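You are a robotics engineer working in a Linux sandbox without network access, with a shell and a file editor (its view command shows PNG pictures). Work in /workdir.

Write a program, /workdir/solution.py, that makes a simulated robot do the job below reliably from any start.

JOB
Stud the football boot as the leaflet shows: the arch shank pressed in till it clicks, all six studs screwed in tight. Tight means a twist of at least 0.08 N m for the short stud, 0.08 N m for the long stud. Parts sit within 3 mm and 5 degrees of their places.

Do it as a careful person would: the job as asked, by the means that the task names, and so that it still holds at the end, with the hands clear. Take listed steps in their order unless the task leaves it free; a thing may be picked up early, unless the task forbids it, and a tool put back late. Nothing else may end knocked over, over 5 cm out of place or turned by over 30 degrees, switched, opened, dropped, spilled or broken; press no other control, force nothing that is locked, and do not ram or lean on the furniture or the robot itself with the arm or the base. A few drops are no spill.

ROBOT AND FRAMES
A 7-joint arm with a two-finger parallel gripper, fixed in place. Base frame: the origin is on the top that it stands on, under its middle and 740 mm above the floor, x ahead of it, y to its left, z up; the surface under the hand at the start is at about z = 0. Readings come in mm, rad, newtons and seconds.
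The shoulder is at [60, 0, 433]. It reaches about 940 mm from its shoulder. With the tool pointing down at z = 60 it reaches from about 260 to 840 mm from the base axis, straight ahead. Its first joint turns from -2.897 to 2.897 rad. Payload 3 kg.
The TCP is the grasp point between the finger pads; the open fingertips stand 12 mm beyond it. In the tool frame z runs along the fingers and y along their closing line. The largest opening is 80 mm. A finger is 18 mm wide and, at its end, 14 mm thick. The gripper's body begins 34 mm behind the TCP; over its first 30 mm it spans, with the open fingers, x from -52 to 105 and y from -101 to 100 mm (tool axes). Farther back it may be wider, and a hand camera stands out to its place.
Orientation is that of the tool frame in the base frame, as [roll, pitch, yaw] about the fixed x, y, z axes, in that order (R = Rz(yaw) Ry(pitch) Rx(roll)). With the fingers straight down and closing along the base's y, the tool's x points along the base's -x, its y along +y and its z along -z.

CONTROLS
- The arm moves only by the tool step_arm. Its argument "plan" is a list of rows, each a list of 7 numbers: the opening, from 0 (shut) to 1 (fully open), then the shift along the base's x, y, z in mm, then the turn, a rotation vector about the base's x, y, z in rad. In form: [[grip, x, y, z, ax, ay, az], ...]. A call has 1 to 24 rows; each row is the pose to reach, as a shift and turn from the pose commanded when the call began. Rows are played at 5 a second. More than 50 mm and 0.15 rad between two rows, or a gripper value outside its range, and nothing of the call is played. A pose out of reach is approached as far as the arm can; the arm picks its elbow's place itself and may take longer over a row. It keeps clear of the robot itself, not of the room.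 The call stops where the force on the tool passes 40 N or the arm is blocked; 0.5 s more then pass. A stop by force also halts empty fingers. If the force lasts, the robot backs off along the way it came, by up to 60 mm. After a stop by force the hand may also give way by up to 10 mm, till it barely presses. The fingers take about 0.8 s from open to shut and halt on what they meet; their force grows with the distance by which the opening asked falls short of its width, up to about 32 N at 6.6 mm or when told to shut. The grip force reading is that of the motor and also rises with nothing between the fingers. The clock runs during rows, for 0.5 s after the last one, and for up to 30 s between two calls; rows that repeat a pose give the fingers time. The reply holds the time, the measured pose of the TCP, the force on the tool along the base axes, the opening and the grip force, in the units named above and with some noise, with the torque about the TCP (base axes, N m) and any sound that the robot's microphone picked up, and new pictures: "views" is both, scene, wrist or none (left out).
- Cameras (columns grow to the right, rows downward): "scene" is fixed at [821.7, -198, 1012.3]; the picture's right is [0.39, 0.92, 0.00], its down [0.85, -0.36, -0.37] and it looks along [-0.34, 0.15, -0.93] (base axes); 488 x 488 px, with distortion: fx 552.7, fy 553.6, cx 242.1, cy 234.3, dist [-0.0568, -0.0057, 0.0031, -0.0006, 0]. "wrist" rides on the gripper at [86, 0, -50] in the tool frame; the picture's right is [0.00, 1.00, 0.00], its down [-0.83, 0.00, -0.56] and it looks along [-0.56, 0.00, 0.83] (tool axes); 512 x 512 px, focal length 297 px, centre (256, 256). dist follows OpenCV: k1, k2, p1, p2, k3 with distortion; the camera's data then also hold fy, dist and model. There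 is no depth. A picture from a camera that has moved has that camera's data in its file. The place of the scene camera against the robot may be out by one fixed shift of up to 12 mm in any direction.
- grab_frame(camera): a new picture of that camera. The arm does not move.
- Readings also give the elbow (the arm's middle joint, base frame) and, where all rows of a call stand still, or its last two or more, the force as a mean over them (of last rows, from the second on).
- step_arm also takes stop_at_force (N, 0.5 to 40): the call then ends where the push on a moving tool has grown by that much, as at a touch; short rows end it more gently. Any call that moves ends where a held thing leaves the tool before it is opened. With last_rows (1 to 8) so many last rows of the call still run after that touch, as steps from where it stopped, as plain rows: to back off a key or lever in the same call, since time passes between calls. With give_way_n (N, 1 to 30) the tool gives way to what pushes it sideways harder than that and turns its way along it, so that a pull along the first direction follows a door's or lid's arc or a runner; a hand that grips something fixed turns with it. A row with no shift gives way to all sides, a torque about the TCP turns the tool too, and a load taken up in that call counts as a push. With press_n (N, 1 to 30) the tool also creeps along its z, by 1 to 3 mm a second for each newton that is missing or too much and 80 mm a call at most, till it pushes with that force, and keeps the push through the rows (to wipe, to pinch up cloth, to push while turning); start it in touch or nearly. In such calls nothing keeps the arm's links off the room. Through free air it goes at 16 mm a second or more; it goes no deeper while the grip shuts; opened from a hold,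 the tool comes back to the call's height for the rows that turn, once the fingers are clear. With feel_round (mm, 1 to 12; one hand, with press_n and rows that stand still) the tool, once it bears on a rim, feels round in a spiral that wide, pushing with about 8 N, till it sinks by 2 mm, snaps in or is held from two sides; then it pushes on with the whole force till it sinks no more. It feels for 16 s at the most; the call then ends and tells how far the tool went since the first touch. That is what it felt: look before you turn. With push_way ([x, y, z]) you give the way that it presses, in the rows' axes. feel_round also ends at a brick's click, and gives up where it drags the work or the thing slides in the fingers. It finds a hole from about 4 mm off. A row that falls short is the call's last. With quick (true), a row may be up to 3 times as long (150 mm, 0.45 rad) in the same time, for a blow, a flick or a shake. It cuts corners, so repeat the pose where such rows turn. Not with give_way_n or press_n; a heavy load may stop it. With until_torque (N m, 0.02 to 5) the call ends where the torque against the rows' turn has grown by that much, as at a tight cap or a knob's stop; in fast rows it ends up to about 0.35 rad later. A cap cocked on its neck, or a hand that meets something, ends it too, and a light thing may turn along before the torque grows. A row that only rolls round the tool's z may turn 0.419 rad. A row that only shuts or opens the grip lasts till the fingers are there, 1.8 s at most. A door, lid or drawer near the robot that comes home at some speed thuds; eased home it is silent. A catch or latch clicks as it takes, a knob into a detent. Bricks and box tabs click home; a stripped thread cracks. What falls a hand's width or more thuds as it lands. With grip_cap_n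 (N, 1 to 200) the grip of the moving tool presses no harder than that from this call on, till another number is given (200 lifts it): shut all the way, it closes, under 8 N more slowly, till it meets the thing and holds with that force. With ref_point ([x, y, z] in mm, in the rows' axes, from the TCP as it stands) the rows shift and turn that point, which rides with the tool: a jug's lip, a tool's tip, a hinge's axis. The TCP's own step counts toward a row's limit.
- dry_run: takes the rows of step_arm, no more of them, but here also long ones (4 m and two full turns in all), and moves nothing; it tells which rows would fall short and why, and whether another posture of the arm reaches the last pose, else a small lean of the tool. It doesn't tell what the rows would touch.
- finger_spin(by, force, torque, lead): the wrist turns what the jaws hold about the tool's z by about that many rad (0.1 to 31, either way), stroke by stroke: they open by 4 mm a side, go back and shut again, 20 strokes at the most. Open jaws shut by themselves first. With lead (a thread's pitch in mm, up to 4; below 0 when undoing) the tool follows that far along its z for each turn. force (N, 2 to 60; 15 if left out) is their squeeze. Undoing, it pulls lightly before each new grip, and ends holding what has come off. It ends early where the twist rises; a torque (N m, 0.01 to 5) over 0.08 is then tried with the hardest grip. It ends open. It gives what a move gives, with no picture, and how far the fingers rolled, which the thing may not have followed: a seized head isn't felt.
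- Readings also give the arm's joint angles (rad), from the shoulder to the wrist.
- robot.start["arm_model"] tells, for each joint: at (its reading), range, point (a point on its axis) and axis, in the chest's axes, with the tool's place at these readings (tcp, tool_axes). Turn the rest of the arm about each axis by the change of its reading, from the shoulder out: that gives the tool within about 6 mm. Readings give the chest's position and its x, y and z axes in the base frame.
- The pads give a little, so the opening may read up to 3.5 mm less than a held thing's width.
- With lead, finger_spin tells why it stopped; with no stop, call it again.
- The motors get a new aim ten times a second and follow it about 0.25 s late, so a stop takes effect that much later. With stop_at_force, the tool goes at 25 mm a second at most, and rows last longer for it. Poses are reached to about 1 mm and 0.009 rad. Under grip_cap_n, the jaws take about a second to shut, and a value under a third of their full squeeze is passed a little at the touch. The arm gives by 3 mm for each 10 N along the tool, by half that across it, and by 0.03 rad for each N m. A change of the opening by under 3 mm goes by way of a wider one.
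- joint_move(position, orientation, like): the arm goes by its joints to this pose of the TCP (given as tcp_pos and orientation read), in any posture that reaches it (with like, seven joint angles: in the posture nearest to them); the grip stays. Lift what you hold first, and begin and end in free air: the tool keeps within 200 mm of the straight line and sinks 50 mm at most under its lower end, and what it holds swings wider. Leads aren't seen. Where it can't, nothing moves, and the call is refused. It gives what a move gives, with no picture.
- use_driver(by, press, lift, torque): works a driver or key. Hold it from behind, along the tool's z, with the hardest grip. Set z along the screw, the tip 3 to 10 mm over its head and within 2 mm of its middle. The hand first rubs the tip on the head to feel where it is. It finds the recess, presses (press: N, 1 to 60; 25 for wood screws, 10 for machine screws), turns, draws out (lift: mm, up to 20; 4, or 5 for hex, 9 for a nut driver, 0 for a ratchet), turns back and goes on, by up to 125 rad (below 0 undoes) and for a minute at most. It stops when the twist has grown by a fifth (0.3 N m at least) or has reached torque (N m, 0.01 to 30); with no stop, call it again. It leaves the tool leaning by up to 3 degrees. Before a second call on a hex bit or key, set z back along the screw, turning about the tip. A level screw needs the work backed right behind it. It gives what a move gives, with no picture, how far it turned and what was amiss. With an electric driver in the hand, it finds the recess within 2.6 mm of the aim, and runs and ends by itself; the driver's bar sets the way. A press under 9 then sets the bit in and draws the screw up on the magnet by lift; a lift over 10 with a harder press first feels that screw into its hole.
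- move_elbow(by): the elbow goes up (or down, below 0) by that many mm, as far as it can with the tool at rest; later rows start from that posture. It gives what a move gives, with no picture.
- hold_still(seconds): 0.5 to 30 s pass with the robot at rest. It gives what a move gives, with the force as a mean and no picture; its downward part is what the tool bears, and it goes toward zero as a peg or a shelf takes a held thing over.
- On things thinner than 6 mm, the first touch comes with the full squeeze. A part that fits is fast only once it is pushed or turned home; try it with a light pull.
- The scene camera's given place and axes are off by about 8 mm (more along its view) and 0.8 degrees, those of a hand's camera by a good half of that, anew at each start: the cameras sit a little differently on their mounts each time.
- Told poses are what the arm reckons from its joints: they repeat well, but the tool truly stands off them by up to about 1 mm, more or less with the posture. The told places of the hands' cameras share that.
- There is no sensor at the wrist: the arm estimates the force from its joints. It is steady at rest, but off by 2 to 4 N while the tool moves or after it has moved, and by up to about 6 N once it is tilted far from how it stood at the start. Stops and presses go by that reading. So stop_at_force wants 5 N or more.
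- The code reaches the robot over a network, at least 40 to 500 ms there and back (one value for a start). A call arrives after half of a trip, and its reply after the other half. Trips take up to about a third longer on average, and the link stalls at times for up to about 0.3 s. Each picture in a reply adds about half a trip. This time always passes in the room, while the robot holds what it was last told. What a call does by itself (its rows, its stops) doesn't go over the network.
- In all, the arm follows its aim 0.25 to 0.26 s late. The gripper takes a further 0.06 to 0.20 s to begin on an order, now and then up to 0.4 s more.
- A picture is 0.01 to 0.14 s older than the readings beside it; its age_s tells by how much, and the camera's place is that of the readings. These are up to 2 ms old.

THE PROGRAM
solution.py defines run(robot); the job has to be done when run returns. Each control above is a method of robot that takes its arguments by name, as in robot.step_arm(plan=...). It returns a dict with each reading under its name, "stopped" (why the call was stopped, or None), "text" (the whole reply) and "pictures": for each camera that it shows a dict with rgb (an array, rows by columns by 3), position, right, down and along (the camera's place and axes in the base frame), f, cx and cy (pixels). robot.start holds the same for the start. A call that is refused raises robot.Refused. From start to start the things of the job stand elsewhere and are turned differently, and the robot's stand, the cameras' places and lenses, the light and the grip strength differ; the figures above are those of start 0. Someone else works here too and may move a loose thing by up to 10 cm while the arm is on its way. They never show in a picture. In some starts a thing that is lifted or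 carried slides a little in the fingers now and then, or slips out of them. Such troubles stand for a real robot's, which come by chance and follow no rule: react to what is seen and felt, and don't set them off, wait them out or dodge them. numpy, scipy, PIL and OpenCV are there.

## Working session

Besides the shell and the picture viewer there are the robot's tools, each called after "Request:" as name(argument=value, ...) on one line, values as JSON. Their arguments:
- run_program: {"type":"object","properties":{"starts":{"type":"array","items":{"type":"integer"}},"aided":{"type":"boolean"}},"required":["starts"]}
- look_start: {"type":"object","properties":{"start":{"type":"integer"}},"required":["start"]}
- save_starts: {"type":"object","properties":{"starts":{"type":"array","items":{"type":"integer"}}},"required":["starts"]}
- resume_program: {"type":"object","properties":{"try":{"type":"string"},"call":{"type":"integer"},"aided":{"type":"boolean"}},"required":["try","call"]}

Start 0 reads:
clock: 0.0
tcp_pos: [464.3, -140.5, 401.3]
orientation: [3.141, 0.0, 3.141]
contact_force: [0.0, 0.0, 0.0]
moment: [0.0, 0.0, 0.0]
gripper_width: 79.9
grip_force: 0.0
joint angles: [-0.194, -0.328, -0.134, 2.501, -0.052, 0.967, -0.293]
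elbow: [34.1, -6.1, 759.0]
chest position: [0.1, -0.1, 433.0]
chest axes: [[1.0, 0.0, 0.0], [0.0, 1.0, 0.0], [0.0, 0.0, 1.0]]
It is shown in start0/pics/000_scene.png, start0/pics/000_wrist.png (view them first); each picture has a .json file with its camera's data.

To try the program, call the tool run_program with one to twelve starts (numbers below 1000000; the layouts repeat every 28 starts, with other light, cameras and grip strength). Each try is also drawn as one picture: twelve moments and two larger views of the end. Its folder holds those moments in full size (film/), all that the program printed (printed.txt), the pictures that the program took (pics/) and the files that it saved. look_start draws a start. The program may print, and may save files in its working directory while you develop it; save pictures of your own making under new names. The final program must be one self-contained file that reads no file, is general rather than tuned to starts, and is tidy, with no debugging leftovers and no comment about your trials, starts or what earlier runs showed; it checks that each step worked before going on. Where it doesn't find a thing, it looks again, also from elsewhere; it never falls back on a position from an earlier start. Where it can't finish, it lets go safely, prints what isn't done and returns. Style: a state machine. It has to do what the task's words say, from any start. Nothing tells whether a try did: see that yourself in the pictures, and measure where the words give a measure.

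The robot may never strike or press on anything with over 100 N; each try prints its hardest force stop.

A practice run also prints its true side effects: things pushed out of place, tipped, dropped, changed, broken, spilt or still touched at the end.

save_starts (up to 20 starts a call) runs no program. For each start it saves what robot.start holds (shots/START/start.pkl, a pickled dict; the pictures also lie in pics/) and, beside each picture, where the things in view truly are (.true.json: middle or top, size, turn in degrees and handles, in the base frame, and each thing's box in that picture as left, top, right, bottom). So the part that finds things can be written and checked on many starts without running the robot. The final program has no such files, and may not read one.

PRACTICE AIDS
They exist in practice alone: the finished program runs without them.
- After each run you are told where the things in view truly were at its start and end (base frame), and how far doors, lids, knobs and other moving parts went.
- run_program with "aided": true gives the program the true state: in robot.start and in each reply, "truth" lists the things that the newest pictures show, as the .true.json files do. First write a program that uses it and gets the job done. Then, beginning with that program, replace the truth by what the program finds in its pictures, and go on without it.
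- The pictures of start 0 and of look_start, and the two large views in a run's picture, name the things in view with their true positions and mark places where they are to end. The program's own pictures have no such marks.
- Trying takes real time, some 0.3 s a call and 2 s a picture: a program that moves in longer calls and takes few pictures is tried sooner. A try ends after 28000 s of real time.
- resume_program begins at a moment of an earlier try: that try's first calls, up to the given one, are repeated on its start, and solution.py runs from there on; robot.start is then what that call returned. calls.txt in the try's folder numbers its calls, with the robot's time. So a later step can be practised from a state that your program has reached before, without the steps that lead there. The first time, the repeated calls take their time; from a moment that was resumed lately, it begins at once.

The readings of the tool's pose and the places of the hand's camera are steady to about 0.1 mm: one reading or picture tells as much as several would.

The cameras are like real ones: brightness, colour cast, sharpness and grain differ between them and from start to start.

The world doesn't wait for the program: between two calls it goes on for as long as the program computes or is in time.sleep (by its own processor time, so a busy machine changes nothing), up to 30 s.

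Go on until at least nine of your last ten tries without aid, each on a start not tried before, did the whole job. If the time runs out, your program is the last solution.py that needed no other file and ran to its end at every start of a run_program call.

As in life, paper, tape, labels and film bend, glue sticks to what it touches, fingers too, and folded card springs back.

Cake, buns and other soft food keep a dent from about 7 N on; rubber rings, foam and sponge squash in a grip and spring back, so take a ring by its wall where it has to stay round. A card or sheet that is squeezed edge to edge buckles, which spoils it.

```bash
cd /workdir && ls -laR . | head -50 && cat start0/pics/*.json
```

```text
.:
total 16
drwxr-xr-x  4 agent agent 4096 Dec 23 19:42 .
drwxr-xr-x 22 root  root  4096 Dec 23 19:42 ..
drwxr-xr-x  2 agent agent 4096 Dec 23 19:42 pics
drwxr-xr-x  3 agent agent 4096 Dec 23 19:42 start0

./pics:
total 8
drwxr-xr-x 2 agent agent 4096 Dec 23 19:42 .
drwxr-xr-x 4 agent agent 4096 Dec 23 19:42 ..

./start0:
total 12
drwxr-xr-x 3 agent agent 4096 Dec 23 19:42 .
drwxr-xr-x 4 agent agent 4096 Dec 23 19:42 ..
drwxr-xr-x 2 agent agent 4096 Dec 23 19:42 pics

./start0/pics:
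total 760
drwxr-xr-x 2 agent agent   4096 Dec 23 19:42 .
drwxr-xr-x 3 agent agent   4096 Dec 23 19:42 ..
-rw-r--r-- 1 agent agent    275 Jan  1  1970 000_scene.json
-rw-r--r-- 1 agent agent 381606 Jan  1  1970 000_scene.png
-rw-r--r-- 1 agent agent    193 Jan  1  1970 000_wrist.json
-rw-r--r-- 1 agent agent 375284 Jan  1  1970 000_wrist.png
{"position": [821.7, -198.0, 1012.3], "right": [0.3931, 0.9195, 0.0], "down": [0.853, -0.3647, -0.3734], "along": [-0.3433, 0.1468, -0.9277], "f": 552.7, "cx": 242.1, "cy": 234.3, "fy": 553.6, "dist": [-0.0568, -0.0057, 0.0031, -0.0006, 0], "model": "radial", "age_s": 0.018}{"position": [377.5, -140.4, 451.4], "right": [-0.0013, 1.0, 0.0006], "down": [0.8269, 0.0008, 0.5623], "along": [0.5623, 0.0013, -0.8269], "f": 297.3, "cx": 256.0, "cy": 256.0, "age_s": 0.037}
```

View /workdir/start0/pics/000_scene.png

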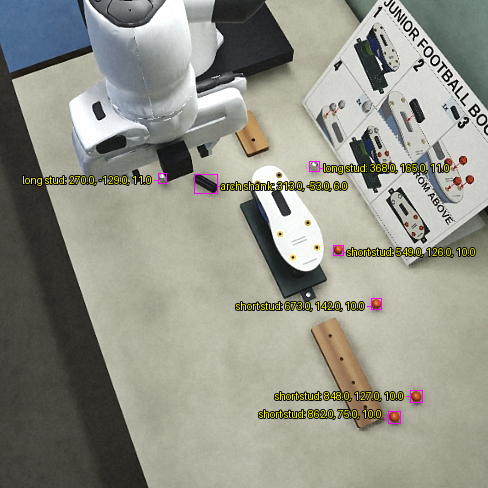

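View /workdir/start0/pics/000_wrist.png

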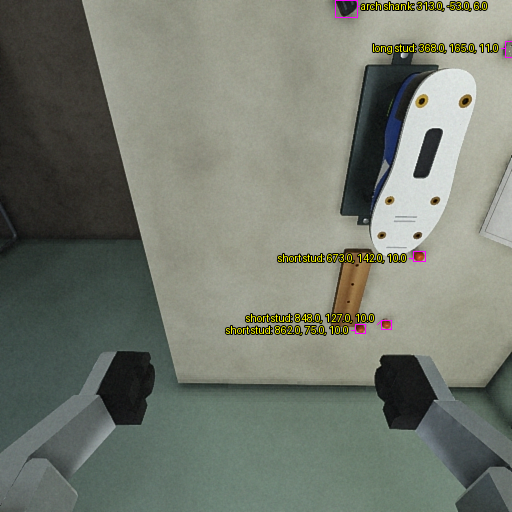

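Request:
save_starts(starts=[0,1,2,3,4,5,6,7,8,9,10,11,12,13,14,15,16,17,18,19])

```text
shots/0: start.pkl, pics/000_scene.true.json, pics/000_wrist.true.json
shots/1: start.pkl, pics/000_scene.true.json, pics/000_wrist.true.json
shots/2: start.pkl, pics/000_scene.true.json, pics/000_wrist.true.json
shots/3: start.pkl, pics/000_scene.true.json, pics/000_wrist.true.json
shots/4: start.pkl, pics/000_scene.true.json, pics/000_wrist.true.json
shots/5: start.pkl, pics/000_scene.true.json, pics/000_wrist.true.json
shots/6: start.pkl, pics/000_scene.true.json, pics/000_wrist.true.json
shots/7: start.pkl, pics/000_scene.true.json, pics/000_wrist.true.json
shots/8: start.pkl, pics/000_scene.true.json, pics/000_wrist.true.json
shots/9: start.pkl, pics/000_scene.true.json, pics/000_wrist.true.json
shots/10: start.pkl, pics/000_scene.true.json, pics/000_wrist.true.json
shots/11: start.pkl, pics/000_scene.true.json, pics/000_wrist.true.json
shots/12: start.pkl, pics/000_scene.true.json, pics/000_wrist.true.json
shots/13: start.pkl, pics/000_scene.true.json, pics/000_wrist.true.json
shots/14: start.pkl, pics/000_scene.true.json, pics/000_wrist.true.json
shots/15: start.pkl, pics/000_scene.true.json, pics/000_wrist.true.json
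shots/16: start.pkl, pics/000_scene.true.json, pics/000_wrist.true.json
shots/17: start.pkl, pics/000_scene.true.json, pics/000_wrist.true.json
shots/18: start.pkl, pics/000_scene.true.json, pics/000_wrist.true.json
shots/19: start.pkl, pics/000_scene.true.json, pics/000_wrist.true.json
```

Request:
look_start(start=1)

```text
clock: 0.0
tcp_pos: [542.0, -62.9, 368.5]
orientation: [-3.141, 0.0, 3.141]
contact_force: [0.0, 0.0, 0.0]
moment: [0.0, 0.0, 0.0]
gripper_width: 80.0
grip_force: 0.0
joint angles: [0.442, -0.124, -0.565, 2.363, -0.086, 0.885, -0.066]
elbow: [106.1, -26.9, 755.0]
chest position: [-0.1, 0.2, 433.1]
chest axes: [[1.0, 0.0, 0.0], [0.0, 1.0, 0.0], [0.0, 0.0, 1.0]]
pictures: runs/002_start1/pics/000_scene.png, runs/002_start1/pics/000_wrist.png
```

```bash
cd /workdir && ls -R shots/0 runs; cat shots/0/pics/*.true.json; python3 -c "
import pickle
d=pickle.load(open('shots/0/start.pkl','rb'))
for k,v in d.items():
    if k=='pictures':
        for c,p in v.items(): print(c,{a:(b if a!='rgb' else b.shape) for a,b in p.items()})
    else: print(k,v)
"; nproc; free -g; python3 -V; pip list 2>/dev/null
```

```text
runs:
002_start1

runs/002_start1:
pics

runs/002_start1/pics:
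000_scene.json
000_scene.png
000_wrist.json
000_wrist.png

shots/0:
pics
start.pkl

shots/0/pics:
000_scene.json
000_scene.png
000_scene.true.json
000_wrist.json
000_wrist.png
000_wrist.true.json
{"time_s": 0.0, "things": [{"name": "arch shank", "centre": [313.0, -53.0, 6.0], "size": [52.0, 17.0, 12.0], "yaw": -146.0, "tilt": 0, "foot_top_z": [0.0, 12.0], "box": [194, 174, 217, 193]}, {"name": "short stud", "centre": [848.0, 127.0, 10.0], "size": [18.0, 18.0, 20.0], "yaw": 32.0, "tilt": 0, "foot_top_z": [0.0, 20.0], "box": [410, 390, 422, 402]}, {"name": "short stud", "centre": [673.0, 142.0, 10.0], "size": [18.0, 18.0, 20.0], "yaw": -156.0, "tilt": 0, "foot_top_z": [0.0, 20.0], "box": [371, 298, 381, 309]}, {"name": "short stud", "centre": [862.0, 75.0, 10.0], "size": [18.0, 18.0, 20.0], "yaw": 132.0, "tilt": 0, "foot_top_z": [0.0, 20.0], "box": [388, 411, 400, 423]}, {"name": "short stud", "centre": [549.0, 126.0, 10.0], "size": [18.0, 18.0, 20.0], "yaw": 105.0, "tilt": 0, "foot_top_z": [0.0, 20.0], "box": [333, 245, 343, 255]}, {"name": "long stud", "centre": [270.0, -129.0, 11.0], "size": [18.0, 18.0, 22.0], "yaw": -33.0, "tilt": 0, "foot_top_z": [0.0, 23.0], "box": [158, 173, 166, 183]}, {"name": "long stud", "centre": [368.0, 165.0, 11.0], "size": [18.0, 18.0, 22.0], "yaw": 110.0, "tilt": 0, "foot_top_z": [0.0, 23.0], "box": [309, 161, 319, 171]}]}{"time_s": 0.0, "things": [{"name": "arch shank", "centre": [313.0, -53.0, 6.0], "size": [52.0, 17.0, 12.0], "yaw": -146.0, "tilt": 0, "foot_top_z": [0.0, 12.0], "box": [335, 0, 357, 17]}, {"name": "short stud", "centre": [848.0, 127.0, 10.0], "size": [18.0, 18.0, 20.0], "yaw": 32.0, "tilt": 0, "foot_top_z": [0.0, 20.0], "box": [381, 320, 391, 329]}, {"name": "short stud", "centre": [673.0, 142.0, 10.0], "size": [18.0, 18.0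, 20.0], "yaw": -156.0, "tilt": 0, "foot_top_z": [0.0, 20.0], "box": [413, 251, 425, 261]}, {"name": "short stud", "centre": [862.0, 75.0, 10.0], "size": [18.0, 18.0, 20.0], "yaw": 132.0, "tilt": 0, "foot_top_z": [0.0, 20.0], "box": [355, 324, 365, 333]}, {"name": "short stud", "centre": [549.0, 126.0, 10.0], "size": [18.0, 18.0, 20.0], "yaw": 105.0, "tilt": 0, "foot_top_z": [0.0, 20.0]}, {"name": "long stud", "centre": [270.0, -129.0, 11.0], "size": [18.0, 18.0, 22.0], "yaw": -33.0, "tilt": 0, "foot_top_z": [0.0, 23.0]}, {"name": "long stud", "centre": [368.0, 165.0, 11.0], "size": [18.0, 18.0, 22.0], "yaw": 110.0, "tilt": 0, "foot_top_z": [0.0, 23.0], "box": [505, 41, 512, 57]}]}stopped None
text clock: 0.0
tcp_pos: [464.3, -140.5, 401.3]
orientation: [3.141, 0.0, 3.141]
contact_force: [0.0, 0.0, 0.0]
moment: [0.0, 0.0, 0.0]
gripper_width: 79.9
grip_force: 0.0
joint angles: [-0.194, -0.328, -0.134, 2.501, -0.052, 0.967, -0.293]
elbow: [34.1, -6.1, 759.0]
chest position: [0.1, -0.1, 433.0]
chest axes: [[1.0, 0.0, 0.0], [0.0, 1.0, 0.0], [0.0, 0.0, 1.0]]
clock 0.0
tcp_pos [464.3, -140.5, 401.3]
orientation [3.141, 0.0, 3.141]
contact_force [0.0, 0.0, 0.0]
moment [0.0, 0.0, 0.0]
gripper_width 79.9
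grip_force 0.0
joint angles [-0.194, -0.328, -0.134, 2.501, -0.052, 0.967, -0.293]
elbow [34.1, -6.1, 759.0]
chest position [0.1, -0.1, 433.0]
chest axes [[1.0, 0.0, 0.0], [0.0, 1.0, 0.0], [0.0, 0.0, 1.0]]
scene {'position': array([ 821.7, -198. , 1012.3]), 'right': array([0.3931, 0.9195, 0.    ]), 'down': array([ 0.853 , -0.3647, -0.3734]), 'along': array([-0.3433,  0.1468, -0.9277]), 'f': 552.7, 'cx': 242.1, 'cy': 234.3, 'fy': 553.6, 'dist': array([-0.0568, -0.0057,  0.0031, -0.0006,  0.    ]), 'model': 'radial', 'age_s': 0.018, 'rgb': (488, 488, 3)}
wrist {'position': array([ 377.5, -140.4,  451.4]), 'right': array([-1.3e-03,  1.0e+00,  6.0e-04]), 'down': array([8.269e-01, 8.000e-04, 5.623e-01]), 'along': array([ 0.5623,  0.0013, -0.8269]), 'f': 297.3, 'cx': 256.0, 'cy': 256.0, 'age_s': 0.037, 'rgb': (512, 512, 3)}
arm_model {'at': [-0.19443, -0.32812, -0.13526, 2.50053, -0.05288, 0.96726, -0.29269], 'range': [[-2.86234, 2.86234], [-1.72788, 1.72788], [-2.86234, 2.86234], [0.10472, 3.03687], [-2.86234, 2.86234], [-0.57596, 3.12414], [-3.64774, 2.07694]], 'point': [[60.0, 0.0, 0.0], [60.0, 0.0, 0.0], [-39.9, 19.7, 299.2], [33.9, -6.2, 325.5], [380.1, -115.0, 175.3], [380.1, -115.0, 175.3], [464.3, -140.4, 68.3]], 'axis': [[0.0, 0.0, 1.0], [0.1932, 0.9812, 0.0], [-0.3161, 0.0623, 0.9467], [0.3167, 0.9475, 0.0434], [0.7882, -0.2374, -0.5678], [0.2883, 0.9575, -0.0001], [-0.0002, 0.0, -1.0]], 'slides': [False, False, False, False, False, False, False], 'tcp': [464.3, -140.4, -31.7], 'tool_axes': [[-1.0, -0.0002, 0.0002], [-0.0002, 1.0, 0.0], [-0.0002, 0.0, -1.0]]}
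2
               total        used        free      shared  buff/cache   available
Mem:               3           0           3           0           0           3
Swap:              0           0           0
Python 3.13.15
```

View /workdir/runs/002_start1/pics/000_scene.png

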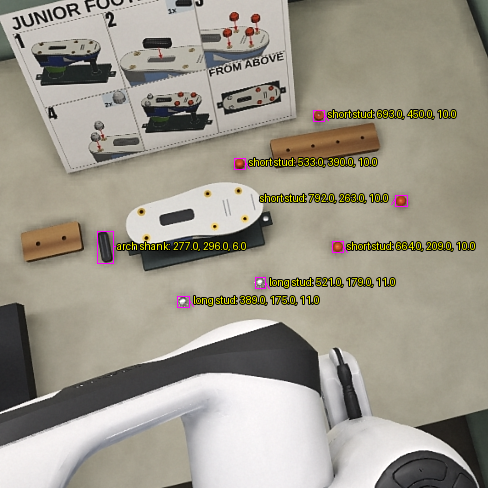

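View /workdir/runs/002_start1/pics/000_wrist.png

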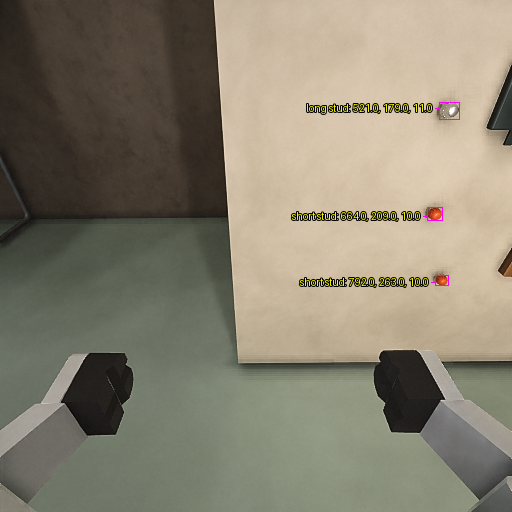

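Request:
save_starts(starts=[20,21,22,23,24,25,26,27])

```text
shots/20: start.pkl, pics/000_scene.true.json, pics/000_wrist.true.json
shots/21: start.pkl, pics/000_scene.true.json, pics/000_wrist.true.json
shots/22: start.pkl, pics/000_scene.true.json, pics/000_wrist.true.json
shots/23: start.pkl, pics/000_scene.true.json, pics/000_wrist.true.json
shots/24: start.pkl, pics/000_scene.true.json, pics/000_wrist.true.json
shots/25: start.pkl, pics/000_scene.true.json, pics/000_wrist.true.json
shots/26: start.pkl, pics/000_scene.true.json, pics/000_wrist.true.json
shots/27: start.pkl, pics/000_scene.true.json, pics/000_wrist.true.json
```

```bash
cd /workdir && mkdir -p tmp && cat > mont.py <<'E'
import sys, cv2, numpy as np
def mont(files, cols, out, scale=1.0, labels=None):
    ims=[cv2.imread(f) if isinstance(f,str) else f for f in files]
    h=max(i.shape[0] for i in ims); w=max(i.shape[1] for i in ims)
    rows=(len(ims)+cols-1)//cols
    M=np.zeros((rows*h,cols*w,3),np.uint8)
    for k,i in enumerate(ims):
        i=i.copy()
        cv2.putText(i,str(labels[k]) if labels else str(k),(4,16),cv2.FONT_HERSHEY_SIMPLEX,0.55,(0,255,255),2)
        M[(k//cols)*h:(k//cols)*h+i.shape[0],(k%cols)*w:(k%cols)*w+i.shape[1]]=i
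    if scale!=1: M=cv2.resize(M,None,fx=scale,fy=scale,interpolation=cv2.INTER_AREA if scale<1 else cv2.INTER_CUBIC)
    cv2.imwrite(out,M)
E
python3 -c "
from mont import *
for a in range(0,20,10):
    r=list(range(a,a+10))
    mont([f'shots/{s}/pics/000_scene.png' for s in r],4,f'tmp/sc{a}.png',labels=r)
"
```

```text
(no output)
```

```bash
cd /workdir && python3 -c "
from mont import *
for a in range(0,28,12):
    r=list(range(a,min(a+12,28)))
    mont([f'shots/{s}/pics/000_scene.png' for s in r],4,f'tmp/sc{a}.png',labels=r)
"
python3 -c "
import json,pickle,numpy as np
for s in range(28):
    d=pickle.load(open(f'shots/{s}/start.pkl','rb'))
    T={}
    for c in ('scene','wrist'):
        for t in json.load(open(f'shots/{s}/pics/000_{c}.true.json'))['things']:
            T[tuple(t['centre'])]=t
    print(s,d['tcp_pos'],d['orientation'],d['pictures']['scene']['position'],d['chest position'])
    for t in T.values(): print('    ',t['name'],t['centre'],t['size'],t['yaw'],t['tilt'],t['foot_top_z'], 'r=%.0f'%np.hypot(*t['centre'][:2]), [k for k in t if k not in ('name','centre','size','yaw','tilt','foot_top_z','box')])
"
```

```text
0 [464.3, -140.5, 401.3] [3.141, 0.0, 3.141] [ 821.7 -198.  1012.3] [0.1, -0.1, 433.0]
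     arch shank [313.0, -53.0, 6.0] [52.0, 17.0, 12.0] -146.0 0 [0.0, 12.0] r=317 []
     short stud [848.0, 127.0, 10.0] [18.0, 18.0, 20.0] 32.0 0 [0.0, 20.0] r=857 []
     short stud [673.0, 142.0, 10.0] [18.0, 18.0, 20.0] -156.0 0 [0.0, 20.0] r=688 []
     short stud [862.0, 75.0, 10.0] [18.0, 18.0, 20.0] 132.0 0 [0.0, 20.0] r=865 []
     short stud [549.0, 126.0, 10.0] [18.0, 18.0, 20.0] 105.0 0 [0.0, 20.0] r=563 []
     long stud [270.0, -129.0, 11.0] [18.0, 18.0, 22.0] -33.0 0 [0.0, 23.0] r=299 []
     long stud [368.0, 165.0, 11.0] [18.0, 18.0, 22.0] 110.0 0 [0.0, 23.0] r=403 []
1 [542.0, -62.9, 368.5] [-3.141, 0.0, 3.141] [ 457.8   40.5 1012.9] [-0.1, 0.2, 433.1]
     arch shank [277.0, 296.0, 6.0] [52.0, 17.0, 12.0] 90.0 0 [0.0, 12.0] r=405 []
     short stud [693.0, 450.0, 10.0] [18.0, 18.0, 20.0] -83.0 180 [0.0, 20.0] r=826 []
     short stud [533.0, 390.0, 10.0] [18.0, 18.0, 20.0] 44.0 0 [0.0, 20.0] r=660 []
     short stud [792.0, 263.0, 10.0] [18.0, 18.0, 20.0] 41.0 0 [0.0, 20.0] r=835 []
     short stud [664.0, 209.0, 10.0] [18.0, 18.0, 20.0] -52.0 0 [0.0, 20.0] r=696 []
     long stud [389.0, 175.0, 11.0] [18.0, 18.0, 22.0] 129.0 0 [0.0, 23.0] r=427 []
     long stud [521.0, 179.0, 11.0] [18.0, 18.0, 22.0] -124.0 0 [0.0, 23.0] r=551 []
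2 [-130.4, -367.0, 364.7] [3.139, 0.0, -3.142] [-852.4   79.7  473.6] [-0.0, 0.1, 432.9]
     arch shank [60.0, -296.0, 6.0] [52.0, 17.0, 12.0] 7.0 0 [0.0, 12.0] r=302 []
     short stud [251.0, -273.0, 10.0] [18.0, 18.0, 20.0] -129.0 0 [0.0, 20.0] r=371 []
     short stud [302.0, -335.0, 9.0] [18.0, 18.0, 20.0] 20.0 90 [-3.0, 21.0] r=451 []
     short stud [316.0, -722.0, 10.0] [18.0, 18.0, 20.0] -11.0 0 [0.0, 20.0] r=788 []
     long stud [69.0, -387.0, 11.0] [18.0, 18.0, 22.0] -93.0 0 [0.0, 23.0] r=393 []
     long stud [144.0, -525.0, 11.0] [18.0, 18.0, 22.0] -155.0 0 [0.0, 23.0] r=544 []
3 [443.3, -265.1, 342.2] [3.141, 0.0, -3.14] [371.  793.  367.1] [-0.2, 0.2, 432.9]
     arch shank [410.0, 123.0, 6.0] [52.0, 17.0, 12.0] 63.0 0 [0.0, 12.0] r=428 []
     short stud [241.0, 70.0, 10.0] [18.0, 18.0, 20.0] 86.0 0 [0.0, 20.0] r=251 []
     short stud [317.0, -151.0, 10.0] [18.0, 18.0, 20.0] -50.0 0 [0.0, 20.0] r=351 []
     short stud [168.0, -36.0, 10.0] [18.0, 18.0, 20.0] -116.0 0 [0.0, 20.0] r=172 []
     short stud [272.0, -226.0, 10.0] [18.0, 18.0, 20.0] 64.0 0 [0.0, 20.0] r=354 []
     long stud [223.0, 25.0, 11.0] [18.0, 18.0, 22.0] 33.0 0 [0.0, 23.0] r=224 []
     long stud [450.0, -130.0, 11.0] [18.0, 18.0, 22.0] -55.0 0 [0.0, 23.0] r=468 []
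     leaflet [616.0, -166.0, 133.0] [420.0, 193.0, 265.0] -137.0 0 [0.0, 265.0] r=638 []
     long oak holder [194.0, -209.0, 7.0] [190.0, 50.0, 14.0] -135.0 0 [0.0, 14.0] r=285 []
4 [414.6, 153.6, 383.7] [-3.142, 0.0, -3.141] [ 179.8 -302.  1055.5] [-0.2, -0.0, 433.0]
     arch shank [285.0, -117.0, 6.0] [52.0, 17.0, 12.0] -119.0 0 [0.0, 12.0] r=308 []
     short stud [386.0, -211.0, 10.0] [18.0, 18.0, 20.0] -123.0 0 [0.0, 20.0] r=440 []
     short stud [458.0, -274.0, 10.0] [18.0, 18.0, 20.0] -169.0 0 [0.0, 20.0] r=534 []
     short stud [739.0, -459.0, 10.0] [18.0, 18.0, 20.0] -55.0 0 [0.0, 20.0] r=870 []
     short stud [638.0, -392.0, 10.0] [18.0, 18.0, 20.0] 84.0 0 [0.0, 20.0] r=749 []
     long stud [419.0, 25.0, 11.0] [18.0, 18.0, 22.0] -169.0 0 [0.0, 23.0] r=420 []
     long stud [622.0, -130.0, 11.0] [18.0, 18.0, 22.0] 129.0 0 [0.0, 23.0] r=635 []
     short oak holder [329.0, 60.0, 7.0] [100.0, 50.0, 14.0] -45.0 0 [0.0, 14.0] r=334 []
     leaflet [687.0, 21.0, 133.0] [420.0, 193.0, 265.0] -48.0 0 [0.0, 265.0] r=687 []
5 [461.6, -120.1, 327.1] [3.141, 0.0, 3.141] [960.4 -97.6 872. ] [0.0, 0.0, 432.9]
     arch shank [321.0, 371.0, 6.0] [52.0, 17.0, 12.0] 158.0 0 [0.0, 12.0] r=491 []
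     short stud [749.0, 70.0, 10.0] [18.0, 18.0, 20.0] -92.0 0 [0.0, 20.0] r=752 []
     short stud [679.0, 131.0, 10.0] [18.0, 18.0, 20.0] 143.0 0 [0.0, 20.0] r=692 []
     short stud [511.0, 143.0, 10.0] [18.0, 18.0, 20.0] -78.0 0 [0.0, 20.0] r=531 []
     short stud [493.0, 91.0, 10.0] [18.0, 18.0, 20.0] -115.0 0 [0.0, 20.0] r=501 []
     long stud [248.0, 114.0, 11.0] [18.0, 18.0, 22.0] 3.0 0 [0.0, 23.0] r=273 []
     long stud [203.0, 346.0, 11.0] [18.0, 18.0, 22.0] 145.0 0 [0.0, 23.0] r=401 []
6 [366.7, 325.3, 363.6] [-3.141, 0.0, -3.142] [ 349.2  353.6 1045.4] [0.1, 0.1, 433.0]
     arch shank [239.0, 260.0, 6.0] [52.0, 17.0, 12.0] 2.0 0 [0.0, 12.0] r=353 []
     short stud [226.0, 424.0, 10.0] [18.0, 18.0, 20.0] -58.0 0 [0.0, 20.0] r=480 []
     short stud [341.0, 505.0, 10.0] [18.0, 18.0, 20.0] -60.0 0 [0.0, 20.0] r=609 []
     short stud [102.0, 562.0, 10.0] [18.0, 18.0, 20.0] -136.0 0 [0.0, 20.0] r=571 []
     short stud [266.0, 510.0, 10.0] [18.0, 18.0, 20.0] 168.0 0 [0.0, 20.0] r=575 []
     long stud [60.0, 534.0, 11.0] [18.0, 18.0, 22.0] -65.0 0 [0.0, 23.0] r=537 []
     long stud [197.0, 372.0, 11.0] [18.0, 18.0, 22.0] -31.0 0 [0.0, 23.0] r=421 []
7 [539.1, -15.2, 368.3] [3.141, 0.0, -3.141] [  27.  -360.2  807.7] [0.1, -0.0, 433.0]
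     arch shank [485.0, -10.0, 6.0] [52.0, 17.0, 12.0] 75.0 0 [0.0, 12.0] r=485 []
     short stud [334.0, 134.0, 10.0] [18.0, 18.0, 20.0] -43.0 0 [0.0, 20.0] r=360 []
     short stud [767.0, 258.0, 10.0] [18.0, 18.0, 20.0] 119.0 0 [0.0, 20.0] r=809 []
     short stud [693.0, 215.0, 10.0] [18.0, 18.0, 20.0] -155.0 0 [0.0, 20.0] r=726 []
     short stud [693.0, -1.0, 10.0] [18.0, 18.0, 20.0] -173.0 0 [0.0, 20.0] r=693 []
     long oak holder [760.0, 135.0, 7.0] [190.0, 50.0, 14.0] 0.0 0 [0.0, 14.0] r=772 []
8 [392.6, -347.6, 347.0] [3.142, -0.002, 3.142] [ -70.7 -797.3  353.7] [0.1, -0.0, 432.9]
     arch shank [303.0, -289.0, 6.0] [52.0, 17.0, 12.0] 21.0 0 [0.0, 12.0] r=419 []
     short stud [526.0, -245.0, 10.0] [18.0, 18.0, 20.0] 138.0 0 [0.0, 20.0] r=580 []
     short stud [885.0, -83.0, 10.0] [18.0, 18.0, 20.0] -173.0 0 [0.0, 20.0] r=889 []
     long stud [309.0, -57.0, 11.0] [18.0, 18.0, 22.0] 61.0 0 [0.0, 23.0] r=314 []
     long stud [408.0, -261.0, 11.0] [18.0, 18.0, 22.0] 79.0 0 [0.0, 23.0] r=484 []
9 [371.0, 137.2, 404.3] [3.141, 0.0, -3.141] [ 293.1 -333.6 1012.1] [-0.1, 0.0, 433.1]
     arch shank [286.0, 2.0, 6.0] [52.0, 17.0, 12.0] 10.0 0 [0.0, 12.0] r=286 []
     short stud [553.0, -71.0, 10.0] [18.0, 18.0, 20.0] 42.0 0 [0.0, 20.0] r=558 []
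     short stud [733.0, -304.0, 10.0] [18.0, 18.0, 20.0] -65.0 0 [0.0, 20.0] r=794 []
     short stud [636.0, -144.0, 10.0] [18.0, 18.0, 20.0] -146.0 0 [0.0, 20.0] r=652 []
     short stud [565.0, -328.0, 10.0] [18.0, 18.0, 20.0] -163.0 0 [0.0, 20.0] r=653 []
     long stud [363.0, -164.0, 11.0] [18.0, 18.0, 22.0] 94.0 0 [0.0, 23.0] r=398 []
     long stud [458.0, 147.0, 11.0] [18.0, 18.0, 22.0] -178.0 0 [0.0, 23.0] r=481 []
     short oak holder [329.0, 60.0, 7.0] [100.0, 50.0, 14.0] -45.0 0 [0.0, 14.0] r=334 []
10 [153.1, -465.2, 382.9] [-3.142, 0.0, -3.141] [-249.8 -498.8 1011.4] [-0.0, -0.0, 432.9]
     arch shank [8.0, -252.0, 6.0] [52.0, 17.0, 12.0] -121.0 0 [0.0, 12.0] r=252 []
     short stud [213.0, -678.0, 10.0] [18.0, 18.0, 20.0] 13.0 0 [0.0, 20.0] r=711 []
     short stud [30.0, -560.0, 10.0] [18.0, 18.0, 20.0] -116.0 0 [0.0, 20.0] r=561 []
     short stud [283.0, -672.0, 10.0] [18.0, 18.0, 20.0] 63.0 0 [0.0, 20.0] r=729 []
     short stud [19.0, -761.0, 10.0] [18.0, 18.0, 20.0] 67.0 0 [0.0, 20.0] r=761 []
     long stud [208.0, -135.0, 11.0] [18.0, 18.0, 22.0] 132.0 0 [0.0, 23.0] r=248 []
     long stud [191.0, -640.0, 11.0] [18.0, 18.0, 22.0] -170.0 0 [0.0, 23.0] r=668 []
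     leaflet [369.0, -401.0, 133.0] [420.0, 193.0, 265.0] -89.0 0 [0.0, 265.0] r=545 []
     short oak holder [175.0, -240.0, 7.0] [100.0, 50.0, 14.0] -90.0 0 [0.0, 14.0] r=297 []
11 [370.5, 386.8, 318.8] [3.14, 0.0, -3.14] [ 387.1 -112.  1033. ] [0.0, 0.1, 433.1]
     arch shank [79.0, 338.0, 6.0] [52.0, 17.0, 12.0] 141.0 0 [0.0, 12.0] r=347 []
     short stud [554.0, 286.0, 17.0] [18.0, 18.0, 20.0] -27.0 0 [7.0, 27.0] r=623 []
     short stud [603.0, 222.0, 10.0] [18.0, 18.0, 20.0] 16.0 0 [0.0, 20.0] r=643 []
     short stud [480.0, 375.0, 10.0] [18.0, 18.0, 20.0] 53.0 0 [0.0, 20.0] r=609 []
     short stud [575.0, 380.0, 10.0] [18.0, 18.0, 20.0] 169.0 0 [0.0, 20.0] r=689 []
     long stud [485.0, 155.0, 11.0] [18.0, 18.0, 22.0] 63.0 0 [0.0, 23.0] r=509 []
     long stud [300.0, 134.0, 11.0] [18.0, 18.0, 22.0] 83.0 0 [0.0, 23.0] r=329 []
     leaflet [510.0, 528.0, 133.0] [420.0, 193.0, 265.0] -3.0 0 [0.0, 265.0] r=734 []
     short oak holder [190.0, 325.0, 7.0] [100.0, 50.0, 14.0] 0.0 0 [0.0, 14.0] r=376 []
12 [157.7, 486.6, 331.6] [-3.14, 0.0, -3.14] [ 529.3  -16.7 1043.9] [0.1, 0.1, 433.1]
     arch shank [269.0, 309.0, 6.0] [52.0, 17.0, 12.0] 107.0 0 [0.0, 12.0] r=410 []
     short stud [516.0, 46.0, 10.0] [18.0, 18.0, 20.0] 179.0 0 [0.0, 20.0] r=518 []
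     short stud [577.0, 358.0, 10.0] [18.0, 18.0, 20.0] -81.0 0 [0.0, 20.0] r=679 []
     short stud [535.0, 194.0, 10.0] [18.0, 18.0, 20.0] -80.0 0 [0.0, 20.0] r=569 []
     short stud [811.0, 221.0, 10.0] [18.0, 18.0, 20.0] -88.0 0 [0.0, 20.0] r=841 []
     long stud [321.0, 130.0, 11.0] [18.0, 18.0, 22.0] 133.0 0 [0.0, 23.0] r=346 []
     long stud [384.0, 347.0, 11.0] [18.0, 18.0, 22.0] -146.0 0 [0.0, 23.0] r=518 []
     leaflet [383.0, 518.0, 133.0] [420.0, 193.0, 265.0] 3.0 0 [0.0, 265.0] r=644 []
     short oak holder [140.0, 275.0, 7.0] [100.0, 50.0, 14.0] 0.0 0 [0.0, 14.0] r=309 []
13 [444.1, 340.8, 319.3] [3.14, 0.0, 3.14] [ 524.5 -219.7 1007. ] [-0.1, -0.0, 433.2]
     arch shank [282.0, 277.0, 6.0] [52.0, 17.0, 12.0] 83.0 0 [0.0, 12.0] r=395 []
     short stud [707.0, 295.0, 10.0] [18.0, 18.0, 20.0] -159.0 0 [0.0, 20.0] r=766 []
     short stud [423.0, 127.0, 10.0] [18.0, 18.0, 20.0] -38.0 0 [0.0, 20.0] r=442 []
     short stud [632.0, 296.0, 10.0] [18.0, 18.0, 20.0] 15.0 0 [0.0, 20.0] r=698 []
     short stud [827.0, 246.0, 10.0] [18.0, 18.0, 20.0] -95.0 0 [0.0, 20.0] r=863 []
     long stud [346.0, 89.0, 9.0] [18.0, 18.0, 22.0] 29.0 90 [-4.0, 21.0] r=357 []
     long stud [270.0, 11.0, 11.0] [18.0, 18.0, 22.0] 80.0 0 [0.0, 23.0] r=270 []
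     leaflet [494.0, 466.0, 133.0] [420.0, 193.0, 265.0] 0.0 0 [0.0, 265.0] r=679 []
     short oak holder [190.0, 225.0, 7.0] [100.0, 50.0, 14.0] 0.0 0 [0.0, 14.0] r=294 []
     long oak holder [710.0, 185.0, 7.0] [190.0, 50.0, 14.0] 0.0 0 [0.0, 14.0] r=734 []
14 [296.5, 384.6, 350.9] [3.14, 0.002, -3.138] [ 491.2 -225.5 1014.7] [0.1, -0.1, 433.0]
     arch shank [284.0, 102.0, 6.0] [52.0, 17.0, 12.0] -49.0 0 [0.0, 12.0] r=302 []
     short stud [759.0, 177.0, 10.0] [18.0, 18.0, 20.0] -78.0 180 [0.0, 20.0] r=779 []
     short stud [455.0, 78.0, 10.0] [18.0, 18.0, 20.0] 100.0 0 [0.0, 20.0] r=462 []
     short stud [622.0, 143.0, 10.0] [18.0, 18.0, 20.0] 29.0 0 [0.0, 20.0] r=638 []
     short stud [796.0, 378.0, 10.0] [18.0, 18.0, 20.0] -70.0 0 [0.0, 20.0] r=881 []
     long stud [344.0, 140.0, 9.0] [18.0, 18.0, 22.0] 52.0 113 [-5.0, 24.0] r=371 []
     long stud [458.0, 156.0, 11.0] [18.0, 18.0, 22.0] -77.0 0 [0.0, 23.0] r=484 []
     leaflet [429.0, 467.0, 133.0] [420.0, 193.0, 265.0] -16.0 0 [0.0, 265.0] r=634 []
     short oak holder [140.0, 275.0, 7.0] [100.0, 50.0, 14.0] 0.0 0 [0.0, 14.0] r=309 []
15 [453.8, -171.7, 314.0] [3.141, 0.0, 3.141] [ 627.7 1111.3  442.5] [0.1, -0.0, 433.0]
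     arch shank [532.0, 119.0, 6.0] [52.0, 17.0, 12.0] 173.0 0 [0.0, 12.0] r=545 []
     short stud [328.0, 177.0, 10.0] [18.0, 18.0, 20.0] -127.0 0 [0.0, 20.0] r=373 []
     short stud [192.0, -18.0, 10.0] [18.0, 18.0, 20.0] 90.0 0 [0.0, 20.0] r=193 []
     short stud [179.0, -292.0, 10.0] [18.0, 18.0, 20.0] -173.0 0 [0.0, 20.0] r=342 []
     long stud [457.0, -41.0, 11.0] [18.0, 18.0, 22.0] -73.0 0 [0.0, 23.0] r=459 []
     long stud [416.0, 203.0, 11.0] [18.0, 18.0, 22.0] -102.0 0 [0.0, 23.0] r=463 []
     leaflet [557.0, -159.0, 133.0] [420.0, 193.0, 265.0] -131.0 0 [0.0, 265.0] r=579 []
     long oak holder [194.0, -138.0, 7.0] [190.0, 50.0, 14.0] -135.0 0 [0.0, 14.0] r=238 []
16 [503.4, 244.5, 308.1] [-3.142, 0.0, 3.142] [ 271.3 -357.3  496.1] [0.0, 0.1, 433.0]
     arch shank [31.0, 394.0, 6.0] [52.0, 17.0, 12.0] 132.0 0 [0.0, 12.0] r=395 []
     short stud [296.0, 419.0, 10.0] [18.0, 18.0, 20.0] 165.0 0 [0.0, 20.0] r=513 []
     short stud [292.0, 550.0, 10.0] [18.0, 18.0, 20.0] -134.0 0 [0.0, 20.0] r=623 []
     short stud [187.0, 558.0, 10.0] [18.0, 18.0, 20.0] 41.0 0 [0.0, 20.0] r=589 []
     short stud [255.0, 634.0, 9.0] [18.0, 18.0, 20.0] 112.0 90 [-4.0, 21.0] r=683 []
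     long stud [253.0, 400.0, 11.0] [18.0, 18.0, 22.0] 0.0 0 [0.0, 23.0] r=473 []
     long stud [243.0, 293.0, 11.0] [18.0, 18.0, 22.0] 7.0 0 [0.0, 23.0] r=381 []
17 [438.2, 82.1, 365.4] [-3.14, -0.002, -3.141] [642.7 -98.4 995.4] [-0.0, -0.0, 433.0]
     arch shank [387.0, 279.0, 6.0] [52.0, 17.0, 12.0] 127.0 0 [0.0, 12.0] r=477 []
     short stud [622.0, 306.0, 10.0] [18.0, 18.0, 20.0] 75.0 0 [0.0, 20.0] r=693 []
     short stud [449.0, 82.0, 10.0] [18.0, 18.0, 20.0] -173.0 0 [0.0, 20.0] r=456 []
     short stud [697.0, 53.0, 10.0] [18.0, 18.0, 20.0] -105.0 0 [0.0, 20.0] r=699 []
     short stud [674.0, 250.0, 10.0] [18.0, 18.0, 20.0] -162.0 0 [0.0, 20.0] r=719 []
     long stud [377.0, 92.0, 11.0] [18.0, 18.0, 22.0] 42.0 0 [0.0, 23.0] r=388 []
18 [480.2, 277.6, 391.8] [3.142, 0.0, -3.14] [  71.4 -201.   771.6] [-0.1, -0.1, 433.0]
     arch shank [305.0, 115.0, 6.0] [52.0, 17.0, 12.0] 119.0 0 [0.0, 12.0] r=326 []
     short stud [649.0, 214.0, 10.0] [18.0, 18.0, 20.0] -141.0 0 [0.0, 20.0] r=683 []
     short stud [609.0, 357.0, 10.0] [18.0, 18.0, 20.0] -14.0 0 [0.0, 20.0] r=706 []
     short stud [552.0, 362.0, 10.0] [18.0, 18.0, 20.0] -173.0 180 [0.0, 20.0] r=660 []
     short stud [729.0, 153.0, 10.0] [18.0, 18.0, 20.0] -74.0 0 [0.0, 20.0] r=745 []
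     long stud [397.0, 340.0, 11.0] [18.0, 18.0, 22.0] -75.0 0 [0.0, 23.0] r=523 []
     long stud [536.0, 203.0, 11.0] [18.0, 18.0, 22.0] -73.0 0 [0.0, 23.0] r=573 []
     leaflet [445.0, 551.0, 133.0] [420.0, 193.0, 265.0] 8.0 0 [0.0, 265.0] r=708 []
19 [341.3, -315.3, 367.0] [-3.142, 0.0, -3.141] [ 536.7 -384.6 1018.9] [-0.1, 0.1, 433.2]
     arch shank [553.0, -98.0, 6.0] [52.0, 17.0, 12.0] -156.0 0 [0.0, 12.0] r=562 []
     short stud [731.0, 94.0, 10.0] [18.0, 18.0, 20.0] 167.0 0 [0.0, 20.0] r=737 []
     short stud [772.0, -39.0, 10.0] [18.0, 18.0, 20.0] -63.0 0 [0.0, 20.0] r=773 []
     short stud [820.0, -82.0, 10.0] [18.0, 18.0, 20.0] -130.0 0 [0.0, 20.0] r=824 []
     short stud [564.0, 138.0, 10.0] [18.0, 18.0, 20.0] 14.0 0 [0.0, 20.0] r=581 []
     long stud [202.0, 175.0, 11.0] [18.0, 18.0, 22.0] 107.0 0 [0.0, 23.0] r=267 []
     long stud [303.0, 3.0, 11.0] [18.0, 18.0, 22.0] 22.0 0 [0.0, 23.0] r=303 []
20 [-2.3, -377.2, 341.6] [-3.141, 0.0, 3.14] [1007.3  116.6  390.9] [0.1, 0.1, 433.1]
     arch shank [273.0, -408.0, 6.0] [52.0, 17.0, 12.0] 98.0 0 [0.0, 12.0] r=491 []
     short stud [322.0, -379.0, 10.0] [18.0, 18.0, 20.0] -62.0 0 [0.0, 20.0] r=497 []
     short stud [181.0, -393.0, 10.0] [18.0, 18.0, 20.0] 134.0 0 [0.0, 20.0] r=433 []
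     short stud [263.0, -137.0, 10.0] [18.0, 18.0, 20.0] 6.0 0 [0.0, 20.0] r=297 []
     short stud [135.0, -343.0, 10.0] [18.0, 18.0, 20.0] -121.0 0 [0.0, 20.0] r=369 []
     long stud [413.0, -352.0, 11.0] [18.0, 18.0, 22.0] 68.0 0 [0.0, 23.0] r=543 []
     long stud [557.0, -181.0, 11.0] [18.0, 18.0, 22.0] -6.0 0 [0.0, 23.0] r=586 []
     long oak holder [-10.0, -285.0, 7.0] [190.0, 50.0, 14.0] 180.0 0 [0.0, 14.0] r=285 []
     leaflet [229.0, -555.0, 133.0] [420.0, 193.0, 265.0] -180.0 0 [0.0, 265.0] r=600 []
21 [449.8, -182.3, 412.7] [3.141, 0.0, 3.142] [ 547.8  -52.4 1056.4] [0.0, -0.1, 432.9]
     arch shank [367.0, 134.0, 6.0] [52.0, 17.0, 12.0] 121.0 0 [0.0, 12.0] r=391 []
     short stud [551.0, 128.0, 10.0] [18.0, 18.0, 20.0] 96.0 0 [0.0, 20.0] r=566 []
     short stud [665.0, 117.0, 10.0] [18.0, 18.0, 20.0] -153.0 0 [0.0, 20.0] r=675 []
     short stud [866.0, 242.0, 10.0] [18.0, 18.0, 20.0] -171.0 0 [0.0, 20.0] r=899 []
     short stud [656.0, 202.0, 10.0] [18.0, 18.0, 20.0] -122.0 0 [0.0, 20.0] r=686 []
     long stud [267.0, 381.0, 11.0] [18.0, 18.0, 22.0] 170.0 0 [0.0, 23.0] r=465 []
     long stud [290.0, 315.0, 11.0] [18.0, 18.0, 22.0] -30.0 0 [0.0, 23.0] r=428 []
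22 [539.7, 125.0, 346.5] [3.14, -0.002, 3.138] [-87.2  73.  871.5] [0.1, 0.1, 432.9]
     arch shank [352.0, 358.0, 6.0] [52.0, 17.0, 12.0] -47.0 0 [0.0, 12.0] r=502 []
     short stud [386.0, 131.0, 10.0] [18.0, 18.0, 20.0] 32.0 0 [0.0, 20.0] r=408 []
     short stud [808.0, 220.0, 10.0] [18.0, 18.0, 20.0] -73.0 0 [0.0, 20.0] r=837 []
     short stud [377.0, 422.0, 10.0] [18.0, 18.0, 20.0] -88.0 0 [0.0, 20.0] r=566 []
     short stud [763.0, 344.0, 10.0] [18.0, 18.0, 20.0] 146.0 0 [0.0, 20.0] r=837 []
     long stud [106.0, 369.0, 11.0] [18.0, 18.0, 22.0] 171.0 0 [0.0, 23.0] r=384 []
     long stud [216.0, 389.0, 11.0] [18.0, 18.0, 22.0] 144.0 0 [0.0, 23.0] r=445 []
     long oak holder [710.0, 285.0, 7.0] [190.0, 50.0, 14.0] 0.0 0 [0.0, 14.0] r=765 []
23 [134.1, -537.9, 316.4] [-3.14, 0.0, 3.142] [-395.  -159.2  443.4] [-0.1, -0.1, 433.2]
     arch shank [309.0, -170.0, 6.0] [52.0, 17.0, 12.0] 114.0 0 [0.0, 12.0] r=353 []
     short stud [313.0, -435.0, 10.0] [18.0, 18.0, 20.0] 65.0 0 [0.0, 20.0] r=536 []
     short stud [438.0, -466.0, 10.0] [18.0, 18.0, 20.0] 15.0 0 [0.0, 20.0] r=640 []
     long stud [227.0, -201.0, 11.0] [18.0, 18.0, 22.0] -153.0 0 [0.0, 23.0] r=303 []
     long stud [318.0, -204.0, 11.0] [18.0, 18.0, 22.0] -29.0 180 [0.0, 23.0] r=378 []
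24 [77.7, 412.1, 326.6] [3.14, 0.0, -3.141] [ 355.7 -722.5  681. ] [-0.0, -0.1, 433.0]
     arch shank [222.0, 306.0, 6.0] [52.0, 17.0, 12.0] -109.0 0 [0.0, 12.0] r=378 []
     short stud [693.0, 309.0, 10.0] [18.0, 18.0, 20.0] 151.0 0 [0.0, 20.0] r=759 []
     short stud [356.0, 391.0, 10.0] [18.0, 18.0, 20.0] -46.0 0 [0.0, 20.0] r=529 []
     short stud [438.0, 654.0, 10.0] [18.0, 18.0, 20.0] -61.0 0 [0.0, 20.0] r=787 []
     short stud [597.0, 414.0, 10.0] [18.0, 18.0, 20.0] -102.0 0 [0.0, 20.0] r=727 []
     long stud [397.0, 186.0, 11.0] [18.0, 18.0, 22.0] -40.0 0 [0.0, 23.0] r=438 []
     long stud [332.0, 176.0, 9.0] [18.0, 18.0, 22.0] -36.0 90 [-2.0, 20.0] r=376 []
     leaflet [203.0, 515.0, 133.0] [420.0, 193.0, 265.0] 42.0 0 [0.0, 265.0] r=554 []
25 [401.4, 140.5, 383.2] [-3.141, 0.0, 3.142] [ 618.9  235.  1042.9] [-0.1, -0.0, 432.9]
     arch shank [262.0, 224.0, 6.0] [52.0, 17.0, 12.0] -36.0 0 [0.0, 12.0] r=345 []
     short stud [517.0, 479.0, 10.0] [18.0, 18.0, 20.0] -57.0 0 [0.0, 20.0] r=705 []
     short stud [441.0, 717.0, 10.0] [18.0, 18.0, 20.0] 18.0 0 [0.0, 20.0] r=842 []
     short stud [272.0, 378.0, 10.0] [18.0, 18.0, 20.0] -7.0 0 [0.0, 20.0] r=466 []
     short stud [298.0, 621.0, 10.0] [18.0, 18.0, 20.0] 148.0 0 [0.0, 20.0] r=689 []
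     long stud [173.0, 259.0, 11.0] [18.0, 18.0, 22.0] -109.0 0 [0.0, 23.0] r=311 []
     long stud [154.0, 305.0, 11.0] [18.0, 18.0, 22.0] 147.0 0 [0.0, 23.0] r=342 []
26 [425.5, -168.2, 415.3] [3.142, 0.0, 3.14] [ 746.  -216.   987.4] [0.1, 0.0, 433.1]
     arch shank [574.0, -107.0, 6.0] [52.0, 17.0, 12.0] -92.0 0 [0.0, 12.0] r=584 []
     short stud [647.0, -22.0, 10.0] [18.0, 18.0, 20.0] -90.0 0 [0.0, 20.0] r=647 []
     short stud [624.0, 89.0, 10.0] [18.0, 18.0, 20.0] 65.0 0 [0.0, 20.0] r=630 []
     short stud [719.0, -78.0, 10.0] [18.0, 18.0, 20.0] 28.0 0 [0.0, 20.0] r=723 []
     short stud [607.0, -161.0, 10.0] [18.0, 18.0, 20.0] 48.0 0 [0.0, 20.0] r=628 []
     long stud [276.0, -126.0, 11.0] [18.0, 18.0, 22.0] -14.0 0 [0.0, 23.0] r=303 []
     long stud [325.0, 78.0, 11.0] [18.0, 18.0, 22.0] -111.0 0 [0.0, 23.0] r=334 []
27 [434.9, 124.2, 332.0] [-3.142, 0.0, 3.141] [952.8 -77.1 863.1] [0.0, -0.0, 433.1]
     arch shank [525.0, 125.0, 6.0] [52.0, 17.0, 12.0] 43.0 0 [0.0, 12.0] r=540 []
     short stud [593.0, 356.0, 10.0] [18.0, 18.0, 20.0] 131.0 0 [0.0, 20.0] r=692 []
     short stud [538.0, 331.0, 10.0] [18.0, 18.0, 20.0] -124.0 0 [0.0, 20.0] r=632 []
     short stud [717.0, 311.0, 10.0] [18.0, 18.0, 20.0] -161.0 0 [0.0, 20.0] r=782 []
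     long stud [305.0, 151.0, 11.0] [18.0, 18.0, 22.0] 8.0 0 [0.0, 23.0] r=340 []
     long stud [221.0, 343.0, 11.0] [18.0, 18.0, 22.0] -51.0 0 [0.0, 23.0] r=408 []
     short oak holder [240.0, 275.0, 7.0] [100.0, 50.0, 14.0] 0.0 0 [0.0, 14.0] r=365 []
```

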